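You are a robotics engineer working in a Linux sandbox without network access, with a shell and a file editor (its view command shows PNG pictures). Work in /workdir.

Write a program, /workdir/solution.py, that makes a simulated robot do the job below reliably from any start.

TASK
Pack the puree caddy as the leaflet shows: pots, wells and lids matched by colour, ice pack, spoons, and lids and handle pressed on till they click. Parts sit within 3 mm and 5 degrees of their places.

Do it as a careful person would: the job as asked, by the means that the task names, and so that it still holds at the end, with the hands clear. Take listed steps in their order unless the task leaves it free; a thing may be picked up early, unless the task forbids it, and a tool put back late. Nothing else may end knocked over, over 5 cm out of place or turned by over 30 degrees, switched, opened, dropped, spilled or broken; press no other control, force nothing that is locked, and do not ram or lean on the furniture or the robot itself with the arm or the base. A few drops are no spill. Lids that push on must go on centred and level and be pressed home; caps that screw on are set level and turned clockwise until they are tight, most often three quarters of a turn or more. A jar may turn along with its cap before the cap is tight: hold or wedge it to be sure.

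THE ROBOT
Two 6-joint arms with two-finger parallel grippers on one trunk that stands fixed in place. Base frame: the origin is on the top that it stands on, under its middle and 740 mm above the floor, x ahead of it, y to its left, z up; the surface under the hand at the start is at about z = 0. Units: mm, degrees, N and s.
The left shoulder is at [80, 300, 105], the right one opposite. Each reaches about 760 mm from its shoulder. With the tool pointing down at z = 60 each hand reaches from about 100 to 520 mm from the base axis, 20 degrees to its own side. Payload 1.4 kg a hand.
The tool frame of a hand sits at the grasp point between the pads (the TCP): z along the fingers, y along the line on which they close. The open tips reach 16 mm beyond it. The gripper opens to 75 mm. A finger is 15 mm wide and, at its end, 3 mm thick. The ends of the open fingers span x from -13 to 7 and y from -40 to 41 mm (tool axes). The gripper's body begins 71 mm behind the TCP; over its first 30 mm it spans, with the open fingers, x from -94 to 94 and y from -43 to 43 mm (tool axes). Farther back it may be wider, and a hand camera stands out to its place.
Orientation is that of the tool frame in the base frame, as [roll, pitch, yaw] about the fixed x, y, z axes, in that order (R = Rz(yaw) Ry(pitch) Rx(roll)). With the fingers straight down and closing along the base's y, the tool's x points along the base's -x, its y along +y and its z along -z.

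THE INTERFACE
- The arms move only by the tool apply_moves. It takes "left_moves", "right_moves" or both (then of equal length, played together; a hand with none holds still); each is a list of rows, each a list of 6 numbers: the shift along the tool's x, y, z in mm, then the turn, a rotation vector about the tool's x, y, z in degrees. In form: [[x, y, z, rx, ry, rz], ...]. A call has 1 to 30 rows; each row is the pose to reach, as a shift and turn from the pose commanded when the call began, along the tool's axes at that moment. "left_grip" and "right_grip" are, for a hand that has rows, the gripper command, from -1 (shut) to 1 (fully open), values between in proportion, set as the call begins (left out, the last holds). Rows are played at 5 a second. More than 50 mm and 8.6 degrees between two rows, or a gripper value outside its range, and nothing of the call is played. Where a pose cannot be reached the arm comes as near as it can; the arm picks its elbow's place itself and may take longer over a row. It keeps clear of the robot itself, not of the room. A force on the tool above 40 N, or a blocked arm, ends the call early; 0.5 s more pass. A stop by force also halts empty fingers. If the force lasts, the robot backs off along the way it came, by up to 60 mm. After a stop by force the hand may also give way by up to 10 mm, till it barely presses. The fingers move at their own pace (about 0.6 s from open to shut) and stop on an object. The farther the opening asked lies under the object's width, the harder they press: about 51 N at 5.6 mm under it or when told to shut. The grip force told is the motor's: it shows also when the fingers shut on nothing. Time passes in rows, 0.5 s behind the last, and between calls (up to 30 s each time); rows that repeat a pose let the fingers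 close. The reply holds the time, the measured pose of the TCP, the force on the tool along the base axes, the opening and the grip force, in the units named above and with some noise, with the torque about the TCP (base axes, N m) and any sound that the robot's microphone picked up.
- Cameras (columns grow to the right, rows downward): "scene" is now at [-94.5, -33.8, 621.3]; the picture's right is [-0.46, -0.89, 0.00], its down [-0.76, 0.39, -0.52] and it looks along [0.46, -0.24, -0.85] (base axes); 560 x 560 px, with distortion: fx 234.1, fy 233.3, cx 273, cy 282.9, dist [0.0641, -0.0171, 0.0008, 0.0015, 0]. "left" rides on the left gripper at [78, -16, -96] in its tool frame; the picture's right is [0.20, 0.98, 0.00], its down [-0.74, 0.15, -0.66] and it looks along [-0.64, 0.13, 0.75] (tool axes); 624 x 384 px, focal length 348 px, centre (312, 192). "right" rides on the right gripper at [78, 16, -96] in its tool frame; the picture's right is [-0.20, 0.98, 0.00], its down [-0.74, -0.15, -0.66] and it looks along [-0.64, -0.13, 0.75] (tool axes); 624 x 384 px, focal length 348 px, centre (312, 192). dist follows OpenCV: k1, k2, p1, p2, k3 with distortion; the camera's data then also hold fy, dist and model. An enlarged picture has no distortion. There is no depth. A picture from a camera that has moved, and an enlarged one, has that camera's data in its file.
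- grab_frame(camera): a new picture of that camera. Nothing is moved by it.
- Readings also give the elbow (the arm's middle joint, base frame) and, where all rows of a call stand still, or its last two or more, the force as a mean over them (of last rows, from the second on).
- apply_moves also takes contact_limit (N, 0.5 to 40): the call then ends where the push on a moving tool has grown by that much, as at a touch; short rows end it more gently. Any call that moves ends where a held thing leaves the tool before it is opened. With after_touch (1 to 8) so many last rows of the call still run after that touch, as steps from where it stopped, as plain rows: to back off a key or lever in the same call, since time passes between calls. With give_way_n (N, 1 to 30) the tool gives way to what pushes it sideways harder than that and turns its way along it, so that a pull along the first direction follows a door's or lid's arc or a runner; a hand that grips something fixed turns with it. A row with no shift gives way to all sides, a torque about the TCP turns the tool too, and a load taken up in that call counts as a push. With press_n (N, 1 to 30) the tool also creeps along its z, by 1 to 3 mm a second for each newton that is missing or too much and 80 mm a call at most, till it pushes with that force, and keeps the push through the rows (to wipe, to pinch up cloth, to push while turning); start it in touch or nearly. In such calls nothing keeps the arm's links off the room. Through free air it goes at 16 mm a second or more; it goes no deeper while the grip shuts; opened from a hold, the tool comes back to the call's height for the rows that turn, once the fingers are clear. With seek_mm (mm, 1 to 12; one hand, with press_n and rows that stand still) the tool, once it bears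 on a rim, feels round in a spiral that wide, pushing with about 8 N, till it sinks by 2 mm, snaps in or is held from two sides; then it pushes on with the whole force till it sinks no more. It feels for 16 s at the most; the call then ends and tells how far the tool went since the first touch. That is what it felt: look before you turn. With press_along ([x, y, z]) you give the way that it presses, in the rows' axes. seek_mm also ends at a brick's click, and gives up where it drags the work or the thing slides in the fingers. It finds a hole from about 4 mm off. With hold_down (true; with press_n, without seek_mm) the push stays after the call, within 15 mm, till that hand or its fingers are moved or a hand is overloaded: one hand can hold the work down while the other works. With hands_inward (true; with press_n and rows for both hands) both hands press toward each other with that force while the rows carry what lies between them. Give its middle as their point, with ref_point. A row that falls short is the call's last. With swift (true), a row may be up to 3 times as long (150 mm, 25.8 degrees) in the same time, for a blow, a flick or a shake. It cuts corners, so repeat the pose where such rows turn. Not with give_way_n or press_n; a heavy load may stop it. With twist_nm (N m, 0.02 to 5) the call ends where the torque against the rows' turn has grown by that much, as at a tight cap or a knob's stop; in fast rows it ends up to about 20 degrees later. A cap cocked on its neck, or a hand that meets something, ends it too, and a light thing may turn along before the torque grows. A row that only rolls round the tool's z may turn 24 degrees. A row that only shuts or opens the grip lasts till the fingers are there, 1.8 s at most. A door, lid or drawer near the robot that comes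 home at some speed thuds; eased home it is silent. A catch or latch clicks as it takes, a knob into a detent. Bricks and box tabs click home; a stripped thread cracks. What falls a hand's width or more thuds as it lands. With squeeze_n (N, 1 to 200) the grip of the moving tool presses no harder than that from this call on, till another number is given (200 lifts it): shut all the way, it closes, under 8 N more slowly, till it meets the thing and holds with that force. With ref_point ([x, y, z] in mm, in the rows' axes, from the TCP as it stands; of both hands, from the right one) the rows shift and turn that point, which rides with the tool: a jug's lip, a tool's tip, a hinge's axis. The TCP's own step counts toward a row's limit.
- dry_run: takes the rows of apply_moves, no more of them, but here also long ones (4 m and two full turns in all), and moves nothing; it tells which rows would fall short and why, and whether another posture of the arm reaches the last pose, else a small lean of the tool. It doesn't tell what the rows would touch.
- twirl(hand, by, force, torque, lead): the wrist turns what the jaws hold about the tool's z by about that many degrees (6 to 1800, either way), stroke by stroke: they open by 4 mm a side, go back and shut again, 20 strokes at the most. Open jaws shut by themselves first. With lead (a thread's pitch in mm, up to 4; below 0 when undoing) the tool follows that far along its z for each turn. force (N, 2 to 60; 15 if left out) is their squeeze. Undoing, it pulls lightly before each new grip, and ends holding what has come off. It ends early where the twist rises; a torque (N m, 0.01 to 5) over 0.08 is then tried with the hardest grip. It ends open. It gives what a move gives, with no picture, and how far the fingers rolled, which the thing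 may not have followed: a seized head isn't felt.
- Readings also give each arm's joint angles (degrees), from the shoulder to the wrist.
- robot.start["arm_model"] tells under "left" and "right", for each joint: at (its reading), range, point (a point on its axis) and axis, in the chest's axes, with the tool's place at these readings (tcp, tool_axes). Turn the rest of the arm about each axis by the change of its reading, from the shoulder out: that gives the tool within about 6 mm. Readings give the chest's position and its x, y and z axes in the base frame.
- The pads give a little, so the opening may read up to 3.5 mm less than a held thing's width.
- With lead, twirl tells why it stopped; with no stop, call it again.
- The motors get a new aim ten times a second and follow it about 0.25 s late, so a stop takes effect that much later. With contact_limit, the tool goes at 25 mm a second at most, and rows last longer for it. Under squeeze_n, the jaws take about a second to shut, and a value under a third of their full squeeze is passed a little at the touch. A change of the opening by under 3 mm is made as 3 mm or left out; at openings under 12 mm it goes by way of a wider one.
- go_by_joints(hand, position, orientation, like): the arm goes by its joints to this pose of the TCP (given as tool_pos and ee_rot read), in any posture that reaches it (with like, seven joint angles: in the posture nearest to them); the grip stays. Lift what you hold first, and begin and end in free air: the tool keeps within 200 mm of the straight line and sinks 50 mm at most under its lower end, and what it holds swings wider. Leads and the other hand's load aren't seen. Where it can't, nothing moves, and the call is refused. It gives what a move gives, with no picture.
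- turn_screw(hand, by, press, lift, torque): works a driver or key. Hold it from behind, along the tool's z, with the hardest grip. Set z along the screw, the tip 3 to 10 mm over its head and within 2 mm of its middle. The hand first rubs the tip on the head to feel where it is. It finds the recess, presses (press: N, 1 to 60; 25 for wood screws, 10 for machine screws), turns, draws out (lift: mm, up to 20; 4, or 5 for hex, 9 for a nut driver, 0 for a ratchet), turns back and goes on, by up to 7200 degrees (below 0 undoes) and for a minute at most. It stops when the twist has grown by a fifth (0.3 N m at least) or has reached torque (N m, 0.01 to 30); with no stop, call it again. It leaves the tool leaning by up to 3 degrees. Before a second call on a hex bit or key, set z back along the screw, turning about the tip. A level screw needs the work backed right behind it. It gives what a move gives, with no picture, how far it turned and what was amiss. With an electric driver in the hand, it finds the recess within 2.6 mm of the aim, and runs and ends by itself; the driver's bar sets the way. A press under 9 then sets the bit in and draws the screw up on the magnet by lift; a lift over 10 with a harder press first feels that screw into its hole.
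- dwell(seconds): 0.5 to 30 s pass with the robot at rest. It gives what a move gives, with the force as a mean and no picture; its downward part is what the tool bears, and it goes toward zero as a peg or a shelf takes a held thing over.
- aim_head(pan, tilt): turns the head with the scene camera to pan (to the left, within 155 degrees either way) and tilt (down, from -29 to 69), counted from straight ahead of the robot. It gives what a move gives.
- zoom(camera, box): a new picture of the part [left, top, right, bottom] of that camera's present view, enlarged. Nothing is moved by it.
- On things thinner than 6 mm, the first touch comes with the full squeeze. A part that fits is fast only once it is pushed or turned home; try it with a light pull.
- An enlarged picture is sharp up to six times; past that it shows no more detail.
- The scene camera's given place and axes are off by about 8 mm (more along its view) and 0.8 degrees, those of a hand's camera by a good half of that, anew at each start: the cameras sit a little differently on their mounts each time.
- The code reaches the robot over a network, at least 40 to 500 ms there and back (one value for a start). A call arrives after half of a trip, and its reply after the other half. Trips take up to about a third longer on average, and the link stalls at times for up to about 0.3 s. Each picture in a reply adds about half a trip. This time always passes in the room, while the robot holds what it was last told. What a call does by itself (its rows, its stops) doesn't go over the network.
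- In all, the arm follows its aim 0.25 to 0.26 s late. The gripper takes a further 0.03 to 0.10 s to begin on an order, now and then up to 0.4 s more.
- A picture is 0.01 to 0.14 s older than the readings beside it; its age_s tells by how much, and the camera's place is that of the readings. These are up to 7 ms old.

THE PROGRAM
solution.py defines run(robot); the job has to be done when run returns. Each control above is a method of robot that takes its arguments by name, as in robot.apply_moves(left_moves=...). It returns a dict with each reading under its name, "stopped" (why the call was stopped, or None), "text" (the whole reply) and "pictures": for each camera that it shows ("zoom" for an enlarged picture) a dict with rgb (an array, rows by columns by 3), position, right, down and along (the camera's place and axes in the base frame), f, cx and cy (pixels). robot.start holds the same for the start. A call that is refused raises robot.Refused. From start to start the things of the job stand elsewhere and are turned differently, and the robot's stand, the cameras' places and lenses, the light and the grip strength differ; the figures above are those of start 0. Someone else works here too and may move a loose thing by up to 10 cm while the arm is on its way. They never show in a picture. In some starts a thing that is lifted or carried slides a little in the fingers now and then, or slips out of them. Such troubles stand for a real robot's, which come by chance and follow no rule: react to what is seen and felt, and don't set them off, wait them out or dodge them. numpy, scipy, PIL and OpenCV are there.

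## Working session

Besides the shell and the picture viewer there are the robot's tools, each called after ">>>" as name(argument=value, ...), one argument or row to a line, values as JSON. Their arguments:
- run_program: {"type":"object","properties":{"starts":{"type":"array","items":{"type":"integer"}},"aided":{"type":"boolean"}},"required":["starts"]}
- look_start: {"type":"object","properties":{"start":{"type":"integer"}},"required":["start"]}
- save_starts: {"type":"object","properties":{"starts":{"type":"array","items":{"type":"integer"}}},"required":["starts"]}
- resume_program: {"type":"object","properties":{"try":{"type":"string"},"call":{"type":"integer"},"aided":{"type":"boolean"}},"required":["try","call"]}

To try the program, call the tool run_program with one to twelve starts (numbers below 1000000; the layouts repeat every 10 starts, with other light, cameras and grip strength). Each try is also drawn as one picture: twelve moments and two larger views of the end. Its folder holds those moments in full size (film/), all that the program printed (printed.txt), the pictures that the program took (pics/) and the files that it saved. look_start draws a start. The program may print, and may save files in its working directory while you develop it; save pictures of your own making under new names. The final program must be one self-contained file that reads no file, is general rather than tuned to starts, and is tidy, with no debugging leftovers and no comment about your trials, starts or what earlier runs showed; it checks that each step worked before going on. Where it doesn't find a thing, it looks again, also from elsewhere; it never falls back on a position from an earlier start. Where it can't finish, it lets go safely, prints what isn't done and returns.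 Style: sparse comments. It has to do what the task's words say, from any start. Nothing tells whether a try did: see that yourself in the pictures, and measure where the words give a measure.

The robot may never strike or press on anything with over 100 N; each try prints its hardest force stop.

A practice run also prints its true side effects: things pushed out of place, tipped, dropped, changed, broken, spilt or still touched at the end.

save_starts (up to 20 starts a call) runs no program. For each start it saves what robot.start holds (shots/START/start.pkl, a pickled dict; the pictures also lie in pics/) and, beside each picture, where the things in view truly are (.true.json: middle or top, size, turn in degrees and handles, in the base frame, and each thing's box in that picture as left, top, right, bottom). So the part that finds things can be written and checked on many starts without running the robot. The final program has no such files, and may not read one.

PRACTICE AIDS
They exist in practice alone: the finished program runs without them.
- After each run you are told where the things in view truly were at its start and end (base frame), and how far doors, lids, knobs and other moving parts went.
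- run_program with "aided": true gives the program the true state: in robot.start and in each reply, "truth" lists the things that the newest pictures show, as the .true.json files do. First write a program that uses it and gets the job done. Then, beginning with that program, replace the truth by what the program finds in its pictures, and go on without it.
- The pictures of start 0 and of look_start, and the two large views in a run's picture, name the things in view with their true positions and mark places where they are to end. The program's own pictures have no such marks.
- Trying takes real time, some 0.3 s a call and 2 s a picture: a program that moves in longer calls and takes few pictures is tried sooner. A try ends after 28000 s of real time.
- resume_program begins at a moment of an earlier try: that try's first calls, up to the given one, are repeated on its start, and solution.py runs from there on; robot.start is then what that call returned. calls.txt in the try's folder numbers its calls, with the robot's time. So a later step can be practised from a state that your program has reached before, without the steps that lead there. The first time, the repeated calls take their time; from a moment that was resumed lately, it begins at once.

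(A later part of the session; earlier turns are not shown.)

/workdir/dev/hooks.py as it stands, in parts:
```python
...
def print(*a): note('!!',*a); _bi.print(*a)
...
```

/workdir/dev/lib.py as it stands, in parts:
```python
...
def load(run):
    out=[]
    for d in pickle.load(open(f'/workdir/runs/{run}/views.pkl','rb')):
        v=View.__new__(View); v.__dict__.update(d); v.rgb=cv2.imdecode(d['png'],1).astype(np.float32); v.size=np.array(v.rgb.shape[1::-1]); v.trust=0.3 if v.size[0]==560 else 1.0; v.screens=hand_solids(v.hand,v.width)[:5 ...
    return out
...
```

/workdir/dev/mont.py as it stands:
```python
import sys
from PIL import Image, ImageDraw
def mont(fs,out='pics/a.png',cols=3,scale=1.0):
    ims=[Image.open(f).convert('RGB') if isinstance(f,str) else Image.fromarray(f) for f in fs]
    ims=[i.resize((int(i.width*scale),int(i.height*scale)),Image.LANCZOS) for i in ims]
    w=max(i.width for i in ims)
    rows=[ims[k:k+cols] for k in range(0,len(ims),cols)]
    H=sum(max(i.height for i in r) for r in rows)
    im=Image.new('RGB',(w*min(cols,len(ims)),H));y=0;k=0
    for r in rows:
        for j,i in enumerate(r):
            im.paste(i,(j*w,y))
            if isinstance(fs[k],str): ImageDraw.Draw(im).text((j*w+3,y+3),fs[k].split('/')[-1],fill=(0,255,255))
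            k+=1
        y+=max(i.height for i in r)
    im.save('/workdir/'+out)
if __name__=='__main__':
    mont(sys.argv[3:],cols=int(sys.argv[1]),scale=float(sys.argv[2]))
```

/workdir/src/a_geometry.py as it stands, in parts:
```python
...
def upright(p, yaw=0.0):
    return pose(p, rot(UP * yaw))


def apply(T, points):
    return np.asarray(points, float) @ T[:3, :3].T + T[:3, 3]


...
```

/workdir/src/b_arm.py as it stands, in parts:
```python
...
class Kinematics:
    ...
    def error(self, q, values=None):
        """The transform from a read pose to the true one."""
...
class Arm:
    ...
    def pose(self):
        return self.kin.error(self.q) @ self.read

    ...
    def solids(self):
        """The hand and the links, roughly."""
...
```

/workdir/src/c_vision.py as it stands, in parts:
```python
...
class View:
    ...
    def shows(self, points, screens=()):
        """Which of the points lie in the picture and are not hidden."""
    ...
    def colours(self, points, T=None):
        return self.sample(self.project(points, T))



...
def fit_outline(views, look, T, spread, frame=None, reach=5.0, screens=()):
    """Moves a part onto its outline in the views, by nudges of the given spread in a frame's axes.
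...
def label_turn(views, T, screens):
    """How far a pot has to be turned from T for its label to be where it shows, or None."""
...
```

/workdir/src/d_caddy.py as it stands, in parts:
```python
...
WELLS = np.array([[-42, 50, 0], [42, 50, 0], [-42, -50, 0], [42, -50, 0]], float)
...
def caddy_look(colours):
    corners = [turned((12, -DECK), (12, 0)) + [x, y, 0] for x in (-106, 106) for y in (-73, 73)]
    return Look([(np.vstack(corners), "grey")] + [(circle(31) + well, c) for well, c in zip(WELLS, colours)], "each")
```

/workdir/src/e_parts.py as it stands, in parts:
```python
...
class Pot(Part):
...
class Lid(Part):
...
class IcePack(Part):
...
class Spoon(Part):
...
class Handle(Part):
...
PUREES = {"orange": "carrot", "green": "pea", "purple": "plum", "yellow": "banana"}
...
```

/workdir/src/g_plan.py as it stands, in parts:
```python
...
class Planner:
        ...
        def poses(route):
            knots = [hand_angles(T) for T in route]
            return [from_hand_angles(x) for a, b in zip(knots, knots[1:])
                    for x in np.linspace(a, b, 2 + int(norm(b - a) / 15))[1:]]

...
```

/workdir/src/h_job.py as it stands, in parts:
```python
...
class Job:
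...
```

```bash
cd /workdir && cut -c1-250 runs/011_start0/notes.txt
```

```text
  47 cal [279.1,-243.1,30.] -91.55 15 [2.7,3.1,2.3,0.9,0.7,1.3]
  47 survey carrott[314,67,-112] pea pot[234,-34,-92] plum pt[319,-29,-90] bananat[229,62,-51] oranged[339,73,-90] green d[320,-433,-90] purpled[235,-433,-90] yellowd[320,-529,-90] ice pak[416,24,-87] far spn[390,-521,-90] near sn[389,-441,-90] handl
  60 == carrot pot [313.8,66.8,13.9] -112.16 yaw 27 lean 5 twist 0
  66 !! moved plum pot [-1.1,0.6,-1.1,21.]
  66 == carrot pot [312.1,67.6,13.1] -111.66 yaw 28 lean 5 twist 0
  98   measure_held [-0.2,-0.6,0.2,-0.2,-0.4,0.]
 108   track_caddy [-0.3,0.8,0.5]
 108   measure_held [1.5,0.1,-1.3,0.2,1.1,0.]
 134   lower True [0.1,-0.3,0.4,-0.2,-0.,0.] [1.4,0.9,8.]
 139   inspect [2.3,0.3,-0.8,0.4,-0.3,-0.] 1.00 204.00
 143 == pea pot [234.4,-33.7,13.8] -91.66 yaw 18 lean 0 twist 0
 147 !! moved plum pot [1.4,-0.2,-0.1,30.5]
 147 !! moved orange lid None
 147 == pea pot [233.9,-33.9,13.3] -92.16 yaw 17 lean 0 twist 0
 165   measure_held [-1.2,0.1,-0.1,0.1,-0.3,0.]
 170   track_caddy [0.3,-0.5,-0.4]
 170   measure_held [0.,0.,-0.4,-0.2,0.2,0.]
 194   lower True [0.2,-0.3,-1.,-0.,-0.2,-0.] [3.9,0.8,8.7]
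 199   inspect [-0.,-0.2,-1.1,0.4,-0.3,0.] 0.98 224.00
 202 == plum pot [319.7,-28.3,12.8] -38.66 yaw 61 lean 0 twist 0
 207 !! moved plum pot [-0.3,-0.8,-0.,-32.5]
 207 == plum pot [319.4,-29.1,12.7] -71.16 yaw 48 lean 0 twist 0
 229   measure_held [0.7,-0.5,-0.3,0.1,-0.1,-0.]
 235   track_caddy [0.,0.1,-0.]
 235   measure_held [-0.9,0.2,0.3,-0.2,-0.1,0.]
 253   lower True [-0.9,-0.4,-0.8,0.1,-0.,-0.2] [2.5,1.2,5.9]
 259   inspect [-0.6,-0.8,-0.9,0.3,-0.3,0.] 1.00 224.00
 263 == banana pot [229.3,62.2,13.7] -52.16 yaw 57 lean 0 twist 0
 285   measure_held [-0.6,-2.4,-0.2,-0.1,-0.5,0.]
 295   track_caddy [0.,-0.,0.]
 295   measure_held [-0.2,0.8,0.1,-0.,0.,0.]
 312   lower True [-0.3,0.3,-1.1,-0.,0.,0.3] [0.9,-0.7,6.6]
 318   inspect [-0.8,-0.1,-0.9,0.2,-0.3,-0.] 0.96 212.00
 326 !! the orange lid was not found
 339 !! the orange lid was not found
 352 !! the orange lid was not found
 365 !! the orange lid was not found
 371 !! Traceback (most recent call last):
  File "solution.py", line 1218, in run
    try: Job(robot).work()
         ~~~~~~~~~~~~~~~^^
  File "solution.py", line 1162, in work
    self.pack(part)
    ~~~~~~~~~^^^^^^
  File "solution.py", line 1212, in _pk2
    def _pk2(s,p): s._part=p.name; return _pack(s,p)
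                                          ~~~~~^^^^^
  File "solution.py", line 1156, in pack
    raise Trouble(f"the {part.name} could not be packed")
<run_path>.Trouble: the orange lid could not be packed
```

```bash
cd /workdir && wc -l src/* && cat >> dev/lib.py <<'E'
def start_of(s): return pickle.load(open(f'/workdir/shots/{s}/start.pkl','rb'))
class FakeRobot:
    def __init__(s,start=0): s.start=start_of(start%10)
def make_parts(cols=('orange','green','purple','yellow')):
    pots=[Pot(PUREES[c],w) for c,w in zip(cols,WELLS)]
    return pots+[Lid(c,p) for c,p in zip(cols,pots)]+[IcePack(),Spoon('far spoon',52),Spoon('near spoon',-52),Handle()]
def job_at(v,start=0):
    """A Job whose state is that when view v was taken."""
    j=Job(FakeRobot(start)); s=j.sight; s.parts=make_parts(); s.caddy=v.caddy; s.rack=v.rack; s.colours=('orange','green','purple','yellow'); s.look=caddy_look(s.colours)
    for p in s.parts:
        p.pose=v.poses.get(p.name)
        if p.name==v.carried: s.carried=p; s.held=v.held
    j.arm.q=v.q; j.arm.read=inv(j.arm.kin.error(v.q))@v.hand; j.arm.width=v.width
    if v.size[0]==560: v.screens=j.arm.solids()
    j.P={p.name:p for p in s.parts}
    return j
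def index(vs): print(' '.join(f"{i}:{v.tag[:6]}{'S' if v.size[0]==560 else ''}@{int(v.t)}" for i,v in enumerate(vs)))
E
cat > /tmp/t10.py <<'E'
import sys; sys.path.insert(0,'/workdir/dev')
from lib import *
vs=load('011_start0'); index(vs)
out=[]
for i,v in enumerate(vs):
    if v.tag!='check_round' and i!=2: continue
    j=job_at(v if i>2 else vs[20]); p=j.P['plum pot']
    if p.pose[1,3]<-100: break
    if i==2: v.T=vs[20].T@inv(vs[20].given)@v.given if vs[20].size[0]==560 else v.T
    T=upright(p.pose[:3,3],-72); T=fit_outline([v],p.look,T,[5,5,0,0,0,0],screens=j.sight.solids(p))[0]
    print(i,label_turn([v],T,j.sight.solids(p)))
    a,z=np.meshgrid(np.radians(np.arange(-110,110,.5)),np.arange(50,0,-.25)); P=apply(T,np.dstack([25*np.sin(a),-25*np.cos(a),z]))
    im=np.clip(np.nan_to_num(v.colours(P))/v.white*260,0,255).astype(np.uint8)
    im[~v.shows(P.reshape(-1,3),j.sight.solids(p)).reshape(a.shape),0]=255
    out.append(im)
mont(out,'pics/a.png',4,1)
E
python3 /tmp/t10.py
```

```text
  150 src/a_geometry.py
  186 src/b_arm.py
  203 src/c_vision.py
   67 src/d_caddy.py
   99 src/e_parts.py
  175 src/f_sight.py
   98 src/g_plan.py
  186 src/h_job.py
 1164 total
0:calibrS@0 1:calibrS@0 2:calibrS@0 3:calibrS@0 4:calibr@5 5:calibr@8 6:calibr@11 7:calibr@14 8:calibr@16 9:calibr@20 10:calibr@23 11:calibr@26 12:calibr@29 13:calibr@32 14:calibr@36 15:calibr@39 16:calibr@42 17:calibr@45 18:calibr@47 19:check_@66 20:check_S@66 21:check_@70 22:check_S@70 23:pick@88 24:pick@98 25:pickS@98 26:line_u@108 27:line_uS@108 28:inspec@139 29:inspecS@139 30:check_@147 31:check_S@147 32:check_@151 33:check_S@151 34:pick@159 35:pick@165 36:pickS@165 37:line_u@170 38:line_uS@170 39:inspec@199 40:inspecS@199 41:check_@207 42:check_S@207 43:check_@211 44:check_S@211 45:pick@222 46:pick@229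 47:pickS@229 48:line_u@235 49:line_uS@235 50:inspec@259 51:inspecS@259 52:check_@267 53:check_S@267 54:pick@275 55:pick@285 56:pickS@285 57:line_u@295 58:line_uS@295 59:inspec@318 60:inspecS@318 61:searchS@321 62:searchS@321 63:searchS@321 64:searchS@326 65:searchS@326 66:searchS@326 67:searchS@335 68:searchS@335 69:searchS@335 70:searchS@339 71:searchS@339 72:searchS@339 73:searchS@348 74:searchS@348 75:searchS@348 76:searchS@352 77:searchS@352 78:searchS@352 79:searchS@361 80:searchS@361 81:searchS@361 82:searchS@365 83:searchS@365 84:searchS@365
2 2.5
19 2.0
20 None
21 1.0
22 None
30 35.0
31 -45.0
32 33.5
33 None
41 -0.5
42 2.0
43 0.0
44 2.0
```

View /workdir/pics/a.png

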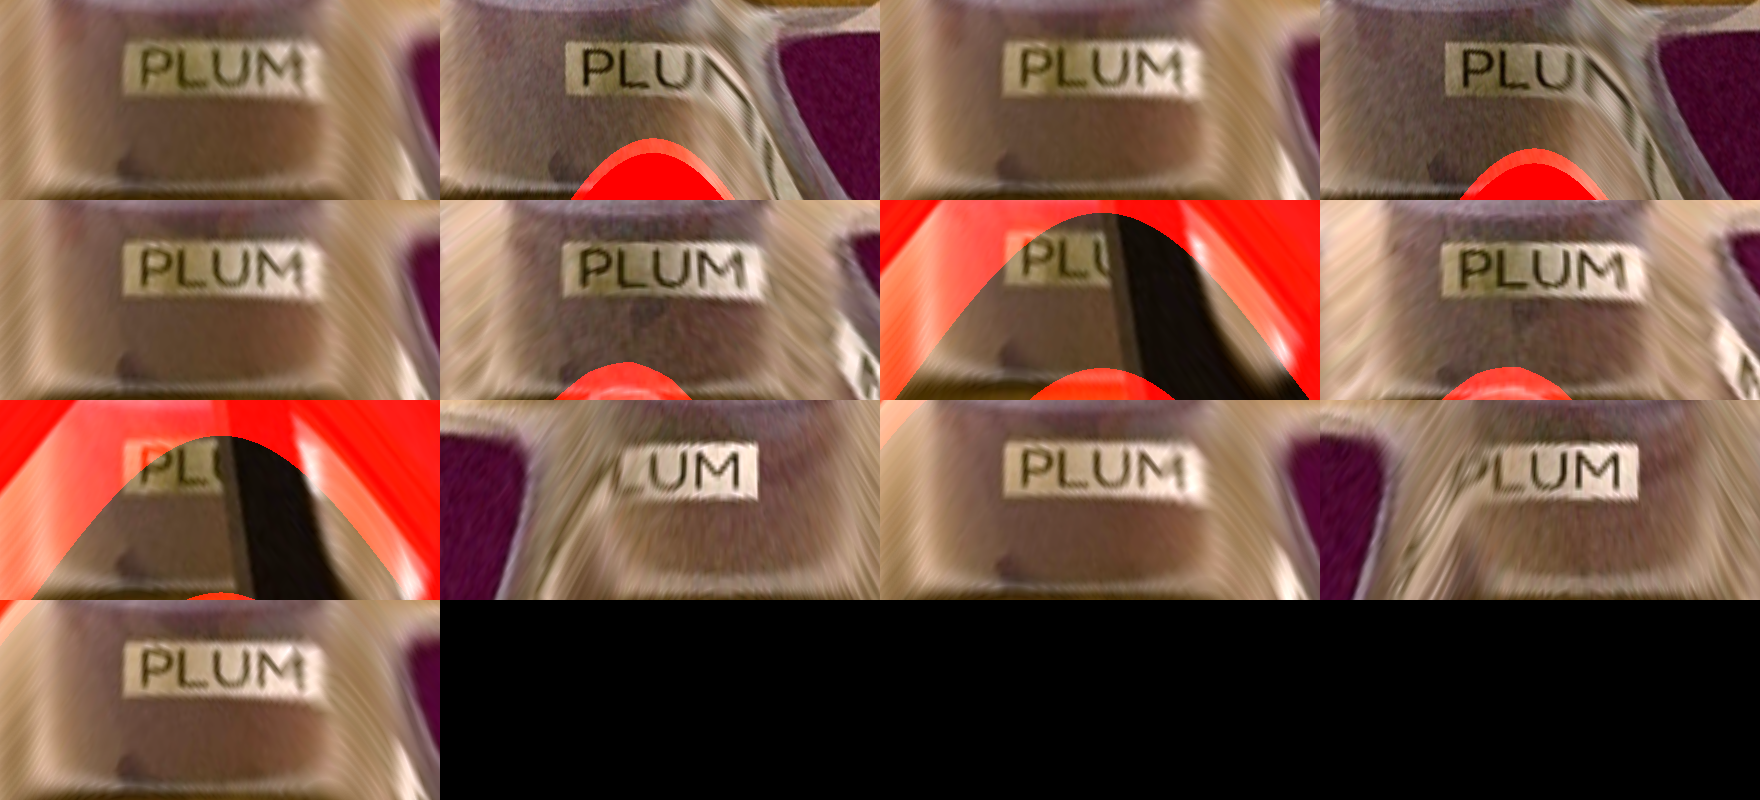

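```bash
cd /workdir && ls && wc -l src/*.py dev/*.py && cat src/a_geometry.py src/b_arm.py
```

```text
__pycache__
dev
pics
runs
shots
solution.py
src
start0
  150 src/a_geometry.py
  186 src/b_arm.py
  203 src/c_vision.py
   67 src/d_caddy.py
   99 src/e_parts.py
  175 src/f_sight.py
   98 src/g_plan.py
  186 src/h_job.py
   10 dev/an1.py
   26 dev/base0.py
   27 dev/cols.py
   93 dev/d_caddy_rings.py
   43 dev/errfit.py
   36 dev/exp1.py
   18 dev/exp2.py
   41 dev/exp3.py
   62 dev/exp4.py
   18 dev/geo.py
   52 dev/hooks.py
   31 dev/kin.py
   39 dev/lib.py
    4 dev/main.py
   18 dev/mont.py
   83 dev/pnp.py
 1765 total
"""Packs the puree caddy with the right arm: pots, lids, ice pack, spoons, handle.

The arm and both cameras are first calibrated on the caddy's coloured rings. Each part is then
measured by fitting its outline to pictures: where it stands, in the fingers, and in its place.
Lengths are in mm and angles in degrees; poses are 4x4 matrices in a frame level with the table.
"""
import itertools

import cv2
import numpy as np
from numpy.linalg import inv, norm
from scipy.ndimage import gaussian_filter1d
from scipy.optimize import least_squares, nnls
from scipy.spatial import ConvexHull
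from scipy.spatial.transform import Rotation

UP = np.array([0.0, 0.0, 1.0])
FINGERS_DOWN = np.diag([-1.0, 1.0, -1.0])


class Trouble(Exception):
    """A step did not work."""


# ---------------------------------------------------------------- geometry

def rot(vector):
    return cv2.Rodrigues(np.radians(np.asarray(vector, float)))[0]


def rotvec(R):
    return Rotation.from_matrix(R).as_rotvec(degrees=True)


def pose(p=(0, 0, 0), R=np.eye(3)):
    T = np.eye(4)
    T[:3, :3], T[:3, 3] = R, p
    return T


def upright(p, yaw=0.0):
    return pose(p, rot(UP * yaw))


def apply(T, points):
    return np.asarray(points, float) @ T[:3, :3].T + T[:3, 3]


def nudge(T, x):
    """T shifted by x[:3] and turned about its own origin by x[3:], both in the outer axes."""
    return pose(T[:3, 3] + x[:3], rot(x[3:]) @ T[:3, :3])


def gap(A, B):
    """The nudge that takes A to B."""
    return np.r_[B[:3, 3] - A[:3, 3], rotvec(B[:3, :3] @ A[:3, :3].T)]


def raised(T, height):
    return pose(UP * height) @ T


def yaw_of(T):
    return np.degrees(np.arctan2(T[1, 0], T[0, 0]))


def tilt_of(T):
    return np.degrees(np.arccos(np.clip(T[2, 2], -1, 1)))


def wrap(angle, period=360.0):
    return (angle + period / 2) % period - period / 2


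def hand_pose(p, yaw, lean=0.0):
    """Fingers down, the camera looking along yaw, the tips leaning that way too."""
    return from_hand_angles(np.r_[p, 0, -lean, yaw])


def hand_angles(T):
    """A hand pose as position, swing and yaw; straight lines in these never pass the wrist's stop."""
    R = T[:3, :3] @ FINGERS_DOWN
    x, y, z, w = Rotation.from_matrix(R).as_quat()
    yaw = wrap(2 * np.degrees(np.arctan2(z, w)))
    return np.r_[T[:3, 3], rotvec(rot(-UP * yaw) @ R)[:2], yaw]


def from_hand_angles(x):
    return pose(x[:3], rot(UP * x[5]) @ rot([x[3], x[4], 0]) @ FINGERS_DOWN)


def circle(radius, z=0.0, count=48):
    a = np.linspace(0, 2 * np.pi, count, endpoint=False)
    return np.c_[radius * np.cos(a), radius * np.sin(a), np.full(count, z)]


def turned(*profile, count=48):
    """Vertices of a body of revolution, from (radius, z) pairs."""
    return np.vstack([circle(r, z, count) for r, z in profile])


def block(x, y, z, rounding=0.0):
    """Vertices of a box over three (low, high) ranges."""
    corners = np.array(list(itertools.product(*[(a + rounding, b - rounding) for a, b in (x, y, z)])), float)
    if not rounding:
        return corners
    ball = turned(*[(np.cos(a), np.sin(a)) for a in np.radians(np.arange(-90, 91, 30))], count=12)
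    return (corners[:, None] + rounding * ball).reshape(-1, 3)


def rod(a, b, radius):
    """Vertices of a cylinder between two points of the x-z plane."""
    a, b = np.array([a[0], 0, a[1]]), np.array([b[0], 0, b[1]])
    ring = circle(radius, count=24) @ rot([0, np.degrees(np.arctan2(*(b - a)[::2])), 0]).T
    return np.vstack([a + ring, b + ring])


class Solid:
    """A convex body."""

    def __init__(self, vertices):
        hull = ConvexHull(vertices)
        self.vertices = vertices[hull.vertices]
        self.faces = np.unique(hull.equations.round(4), axis=0)

    def hides(self, points, eye, grow):
        """Which of the points the body hides from the eye."""
        start = points @ self.faces[:, :3].T + self.faces[:, 3] - grow
        rate = (eye - points) @ self.faces[:, :3].T
        cross = -start / np.where(abs(rate) < 1e-9, 1e-9, rate)
        enter = np.where(rate <= -1e-9, cross, 0).max(1).clip(0)
        leave = np.where(rate > -1e-9, cross, 1).min(1)
        return enter < leave


def clearance(these, those, enough=20.0):
    """The least distance between two lists of placed solids."""
    these, those = ([apply(T, solid.vertices) for solid, T in group] for group in (these, those))
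    boxes = np.array([[b.min(0), b.max(0)] for b in those])
    for a in these:
        apart = norm(np.maximum(boxes[:, 0] - a.max(0), a.min(0) - boxes[:, 1]).clip(0), axis=1)
        for i in np.argsort(apart):
            if apart[i] >= enough:
                break
            first = np.arange(len(a) + len(those[i])) < len(a)
            weights = np.vstack([np.vstack([a - a[0], a[0] - those[i]]).T, 2e3 * first, 2e3 * ~first])
            enough = min(enough, nnls(weights, np.array([0, 0, 0, 2e3, 2e3]), maxiter=5000)[1])
    return enough


# ---------------------------------------------------------------- the arm

FINGER = [(16, -12, 6, 3), (-2, -32, 6, 9), (-20, -60, 7, 15), (-46, -92, 7, 23), (-70, -94, 7, 25)]
FINGERS = [Solid(np.array([[x, side * y, z] for z, a, b, thick in FINGER[i:i + 3] for x in (a, b) for y in (0, thick)], float))
           for side in (1, -1) for i in (0, 2)]
PALM = Solid(block((-94, 7), (-45, 45), (-150, -58)))
CAMERA = Solid(block((68, 102), (-1, 33), (-121, -87)))


def hand_solids(T, width):
    sides = [T @ pose([0, side * width / 2, 0]) for side in (1, 1, -1, -1)]
    return list(zip(FINGERS, sides)) + [(PALM, T), (CAMERA, T)]


class Kinematics:
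    """The right arm's joints, and how far the true hand lies from where it is read."""

    # Base height and tilt, offsets of joints 2-6, their sag per N m, the camera's mount.
    PRIOR = np.array([0, 0.2, -1.1] + [0] * 5 + [0.06, 0.03, 0.5, 0.7, 0.3] + [0] * 6, float)
    SPREAD = np.array([8, 0.5, 0.6, 1, 1, 2, 2, 2.5] + [0.05, 0.08, 0.25, 0.3, 0.3] + [4] * 3 + [0.6] * 3)
    WEIGHTS = 9.81e-3 * np.array([1.3, 1.0, 0.4, 0.4, 0.7])

    def __init__(self, start):
        model = start["arm_model"]["right"]
        chest = pose(start["chest position"], np.array(start["chest axes"]).T)
        self.used = [i for i, axis in enumerate(model["axis"]) if any(axis)]
        axes = np.array(model["axis"])[self.used] @ chest[:3, :3].T
        self.axes = axes / norm(axes, axis=1, keepdims=True)
        self.points = apply(chest, np.array(model["point"])[self.used])
        self.at = np.array(model["at"])[self.used]
        self.low, self.high = np.array(model["range"])[self.used].T
        self.home = chest @ pose(model["tcp"], Rotation.from_matrix(np.array(model["tool_axes"]).T).as_matrix())
        self.base = self.points[0]
        self.values = self.PRIOR.copy()

    def chain(self, q):
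        T, axes, points = np.eye(4), [], []
        for axis, point, angle in zip(self.axes, self.points, q - self.at):
            axes.append(T[:3, :3] @ axis)
            points.append(apply(T, point))
            R = rot(axis * angle)
            T = T @ pose(point - R @ point, R)
        return T @ self.home, np.array(axes), np.array(points)

    def jacobian(self, q):
        T, axes, points = self.chain(q)
        return T, np.vstack([np.radians(np.cross(axes, T[:3, 3] - points)).T, axes.T])

    def error(self, q, values=None):
        """The transform from a read pose to the true one."""
        v = self.values if values is None else values
        T, axes, p = self.chain(q)
        masses = np.array([(p[1] + p[2]) / 2, (p[2] + p[3]) / 2, p[4], p[5], apply(T, [0, 0, -90])])
        torque = np.array([np.cross(self.WEIGHTS[i:] @ (masses[i:] - p[i + 1]), -UP) @ axes[i + 1] for i in range(5)])
        bent = self.chain(q + np.r_[0, v[3:8] + v[8:13] * torque])[0]
        pivot = pose(self.base + [220, 60, 0])
        return pivot @ pose(UP * v[0], rot([v[1], v[2], 0])) @ inv(pivot) @ bent @ inv(T)

    def mount(self, values=None):
        v = self.values if values is None else values
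        return pose(v[13:16], rot(v[16:19]))

    def fit(self, records, target):
        """Fits the errors, and the place of a level target, to its poses as the hand camera saw them."""
        noise = np.array([0.35, 0.35, 0.35, 0.12, 0.12, 0.12])

        def placed(x):
            return upright([x[0], x[1], target[2, 3]], x[2])

        def misses(x):
            return np.array([gap(placed(x), self.error(q, x[3:]) @ given @ self.mount(x[3:]) @ seen) for q, given, seen in records])

        start = np.r_[target[:2, 3], yaw_of(target), self.values]
        x = least_squares(lambda x: np.r_[(misses(x) / noise).ravel(), (x[3:] - self.PRIOR) / self.SPREAD,
                                          (x[:3] - start[:3]) / [8, 8, 1.5]], start, method="lm", max_nfev=150).x
        self.values = x[3:]
        return placed(x), misses(x)

    def solve(self, T):
        """Joint readings that put the true hand at T, or None; joint limits are not applied."""
        towards = np.degrees(np.arctan2(*(T[:3, 3] - self.base)[1::-1]))
        q = np.array([towards, 10, 100, 65, 90, wrap(towards - yaw_of(T) - 180)])
        target = T
        for i in range(30):
            now, J = self.jacobian(q)
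            miss = gap(now, target)
            if norm(miss) < 0.02:
                if target is not T:
                    return q
                target = inv(self.error(q)) @ T
                continue
            step = np.linalg.solve(J.T @ J + 1e-3 * np.eye(6), J.T @ miss)
            q = q + step * min(1, 25 / abs(step).max())
        return None

    def margin(self, T):
        """Degrees left to the nearest joint limit with the hand at T."""
        q = self.solve(T)
        if q is None:
            return -90.0
        return min((q - self.low).min(), (self.high - q).min(), q[2] - 28)


class Arm:
    """Moves the right hand to true poses."""

    def __init__(self, robot):
        self.robot = robot
        self.kin = Kinematics(robot.start)
        self.snaps = 0
        self.take(robot.start)
        self.command = self.read

    def take(self, reply):
        self.reply = reply
        self.snaps += "heard: snap" in reply.get("text", "")
        R = Rotation.from_euler("xyz", reply["right_ee_rot"], degrees=True).as_matrix()
        self.read = pose(reply["right_tool_pos"], R)
        self.q = np.array(reply["right_joint angles"])[self.kin.used]
        self.width = reply["right_width"]
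        self.force = np.array(reply.get("right_mean force", reply["right_wrist_force"]))

    @property
    def pose(self):
        return self.kin.error(self.q) @ self.read

    def as_read(self, T):
        q = self.kin.solve(T)
        return inv(self.kin.error(self.q if q is None else q)) @ T

    def play(self, commands, width=None, **options):
        """Plays commanded poses; returns why it stopped early, or None."""
        if width is not None:
            options["right_grip"] = float(np.clip(width / 37.5 - 1, -1, 1))
        for i in range(0, len(commands), 30):
            steps = [inv(self.command) @ C for C in commands[i:i + 30]]
            rows = [[float(x) for x in np.r_[S[:3, 3], rotvec(S[:3, :3])]] for S in steps]
            self.take(self.robot.apply_moves(right_moves=rows, **options))
            if self.reply["stopped"]:
                self.command = self.read
                return self.reply["stopped"]
            self.command = commands[i:i + 30][-1]
        return None

    def move(self, *targets, speed=150, **options):
        """Straight lines through the targets, easing in and out."""
        knots = np.array([hand_angles(T) for T in [self.command] + [self.as_read(T) for T in targets]])
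        legs = np.diff(knots, axis=0)
        rows = np.maximum(norm(legs[:, :3], axis=1) / (speed / 5), norm(legs[:, 3:], axis=1) / 6.5) + 1e-3
        ends = np.r_[0, np.cumsum(rows)]
        pace = np.ones(int(np.ceil(ends[-1])) + (ends[-1] > 0.5))
        pace[[0, -1]] = 0.5
        commands = [from_hand_angles([np.interp(s, ends, column) for column in knots.T])
                    for s in np.cumsum(pace) / pace.sum() * ends[-1]]
        return self.play(commands + commands[-1:], **options)

    def steer(self, T, point, rise=None, **options):
        """One step that works the trailing joints toward T, judged at a point that rides with the hand."""
        ride = pose(point)
        miss = gap(self.pose @ ride, T @ ride)
        miss[:3] *= 0.7 * min(1, 6 / (norm(miss[:3 if rise is None else 2]) + 1e-9))
        miss[3:] *= 0.5 * min(1, 4 / (norm(miss[3:]) + 1e-9))
        if rise is not None:
            miss[2] = rise
        return self.play([nudge(self.command @ ride, miss) @ inv(ride)] * 2, **options)

    def settle(self, T, point=(0, 0, 0), tolerance=0.6, tries=10):
        for _ in range(tries):
            miss = gap(self.pose @ pose(point), T @ pose(point))
            if norm(miss[:3] * [1, 1, 0.6]) < tolerance and norm(miss[3:]) < tolerance + 0.3:
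                return True
            if self.steer(T, point):
                break
        return False

    def grip(self, width, **options):
        self.play([self.command] * 5, width=width, **options)

    def solids(self):
        """The hand and the links, roughly."""
        joints = self.kin.chain(self.q)[2]
        ball = block((-45, 45), (-45, 45), (-45, 45), 40)
        links = [(Solid(np.vstack([ball + a, ball + b])), np.eye(4)) for a, b in zip(joints, joints[1:])]
        return hand_solids(self.pose, self.width) + links
```

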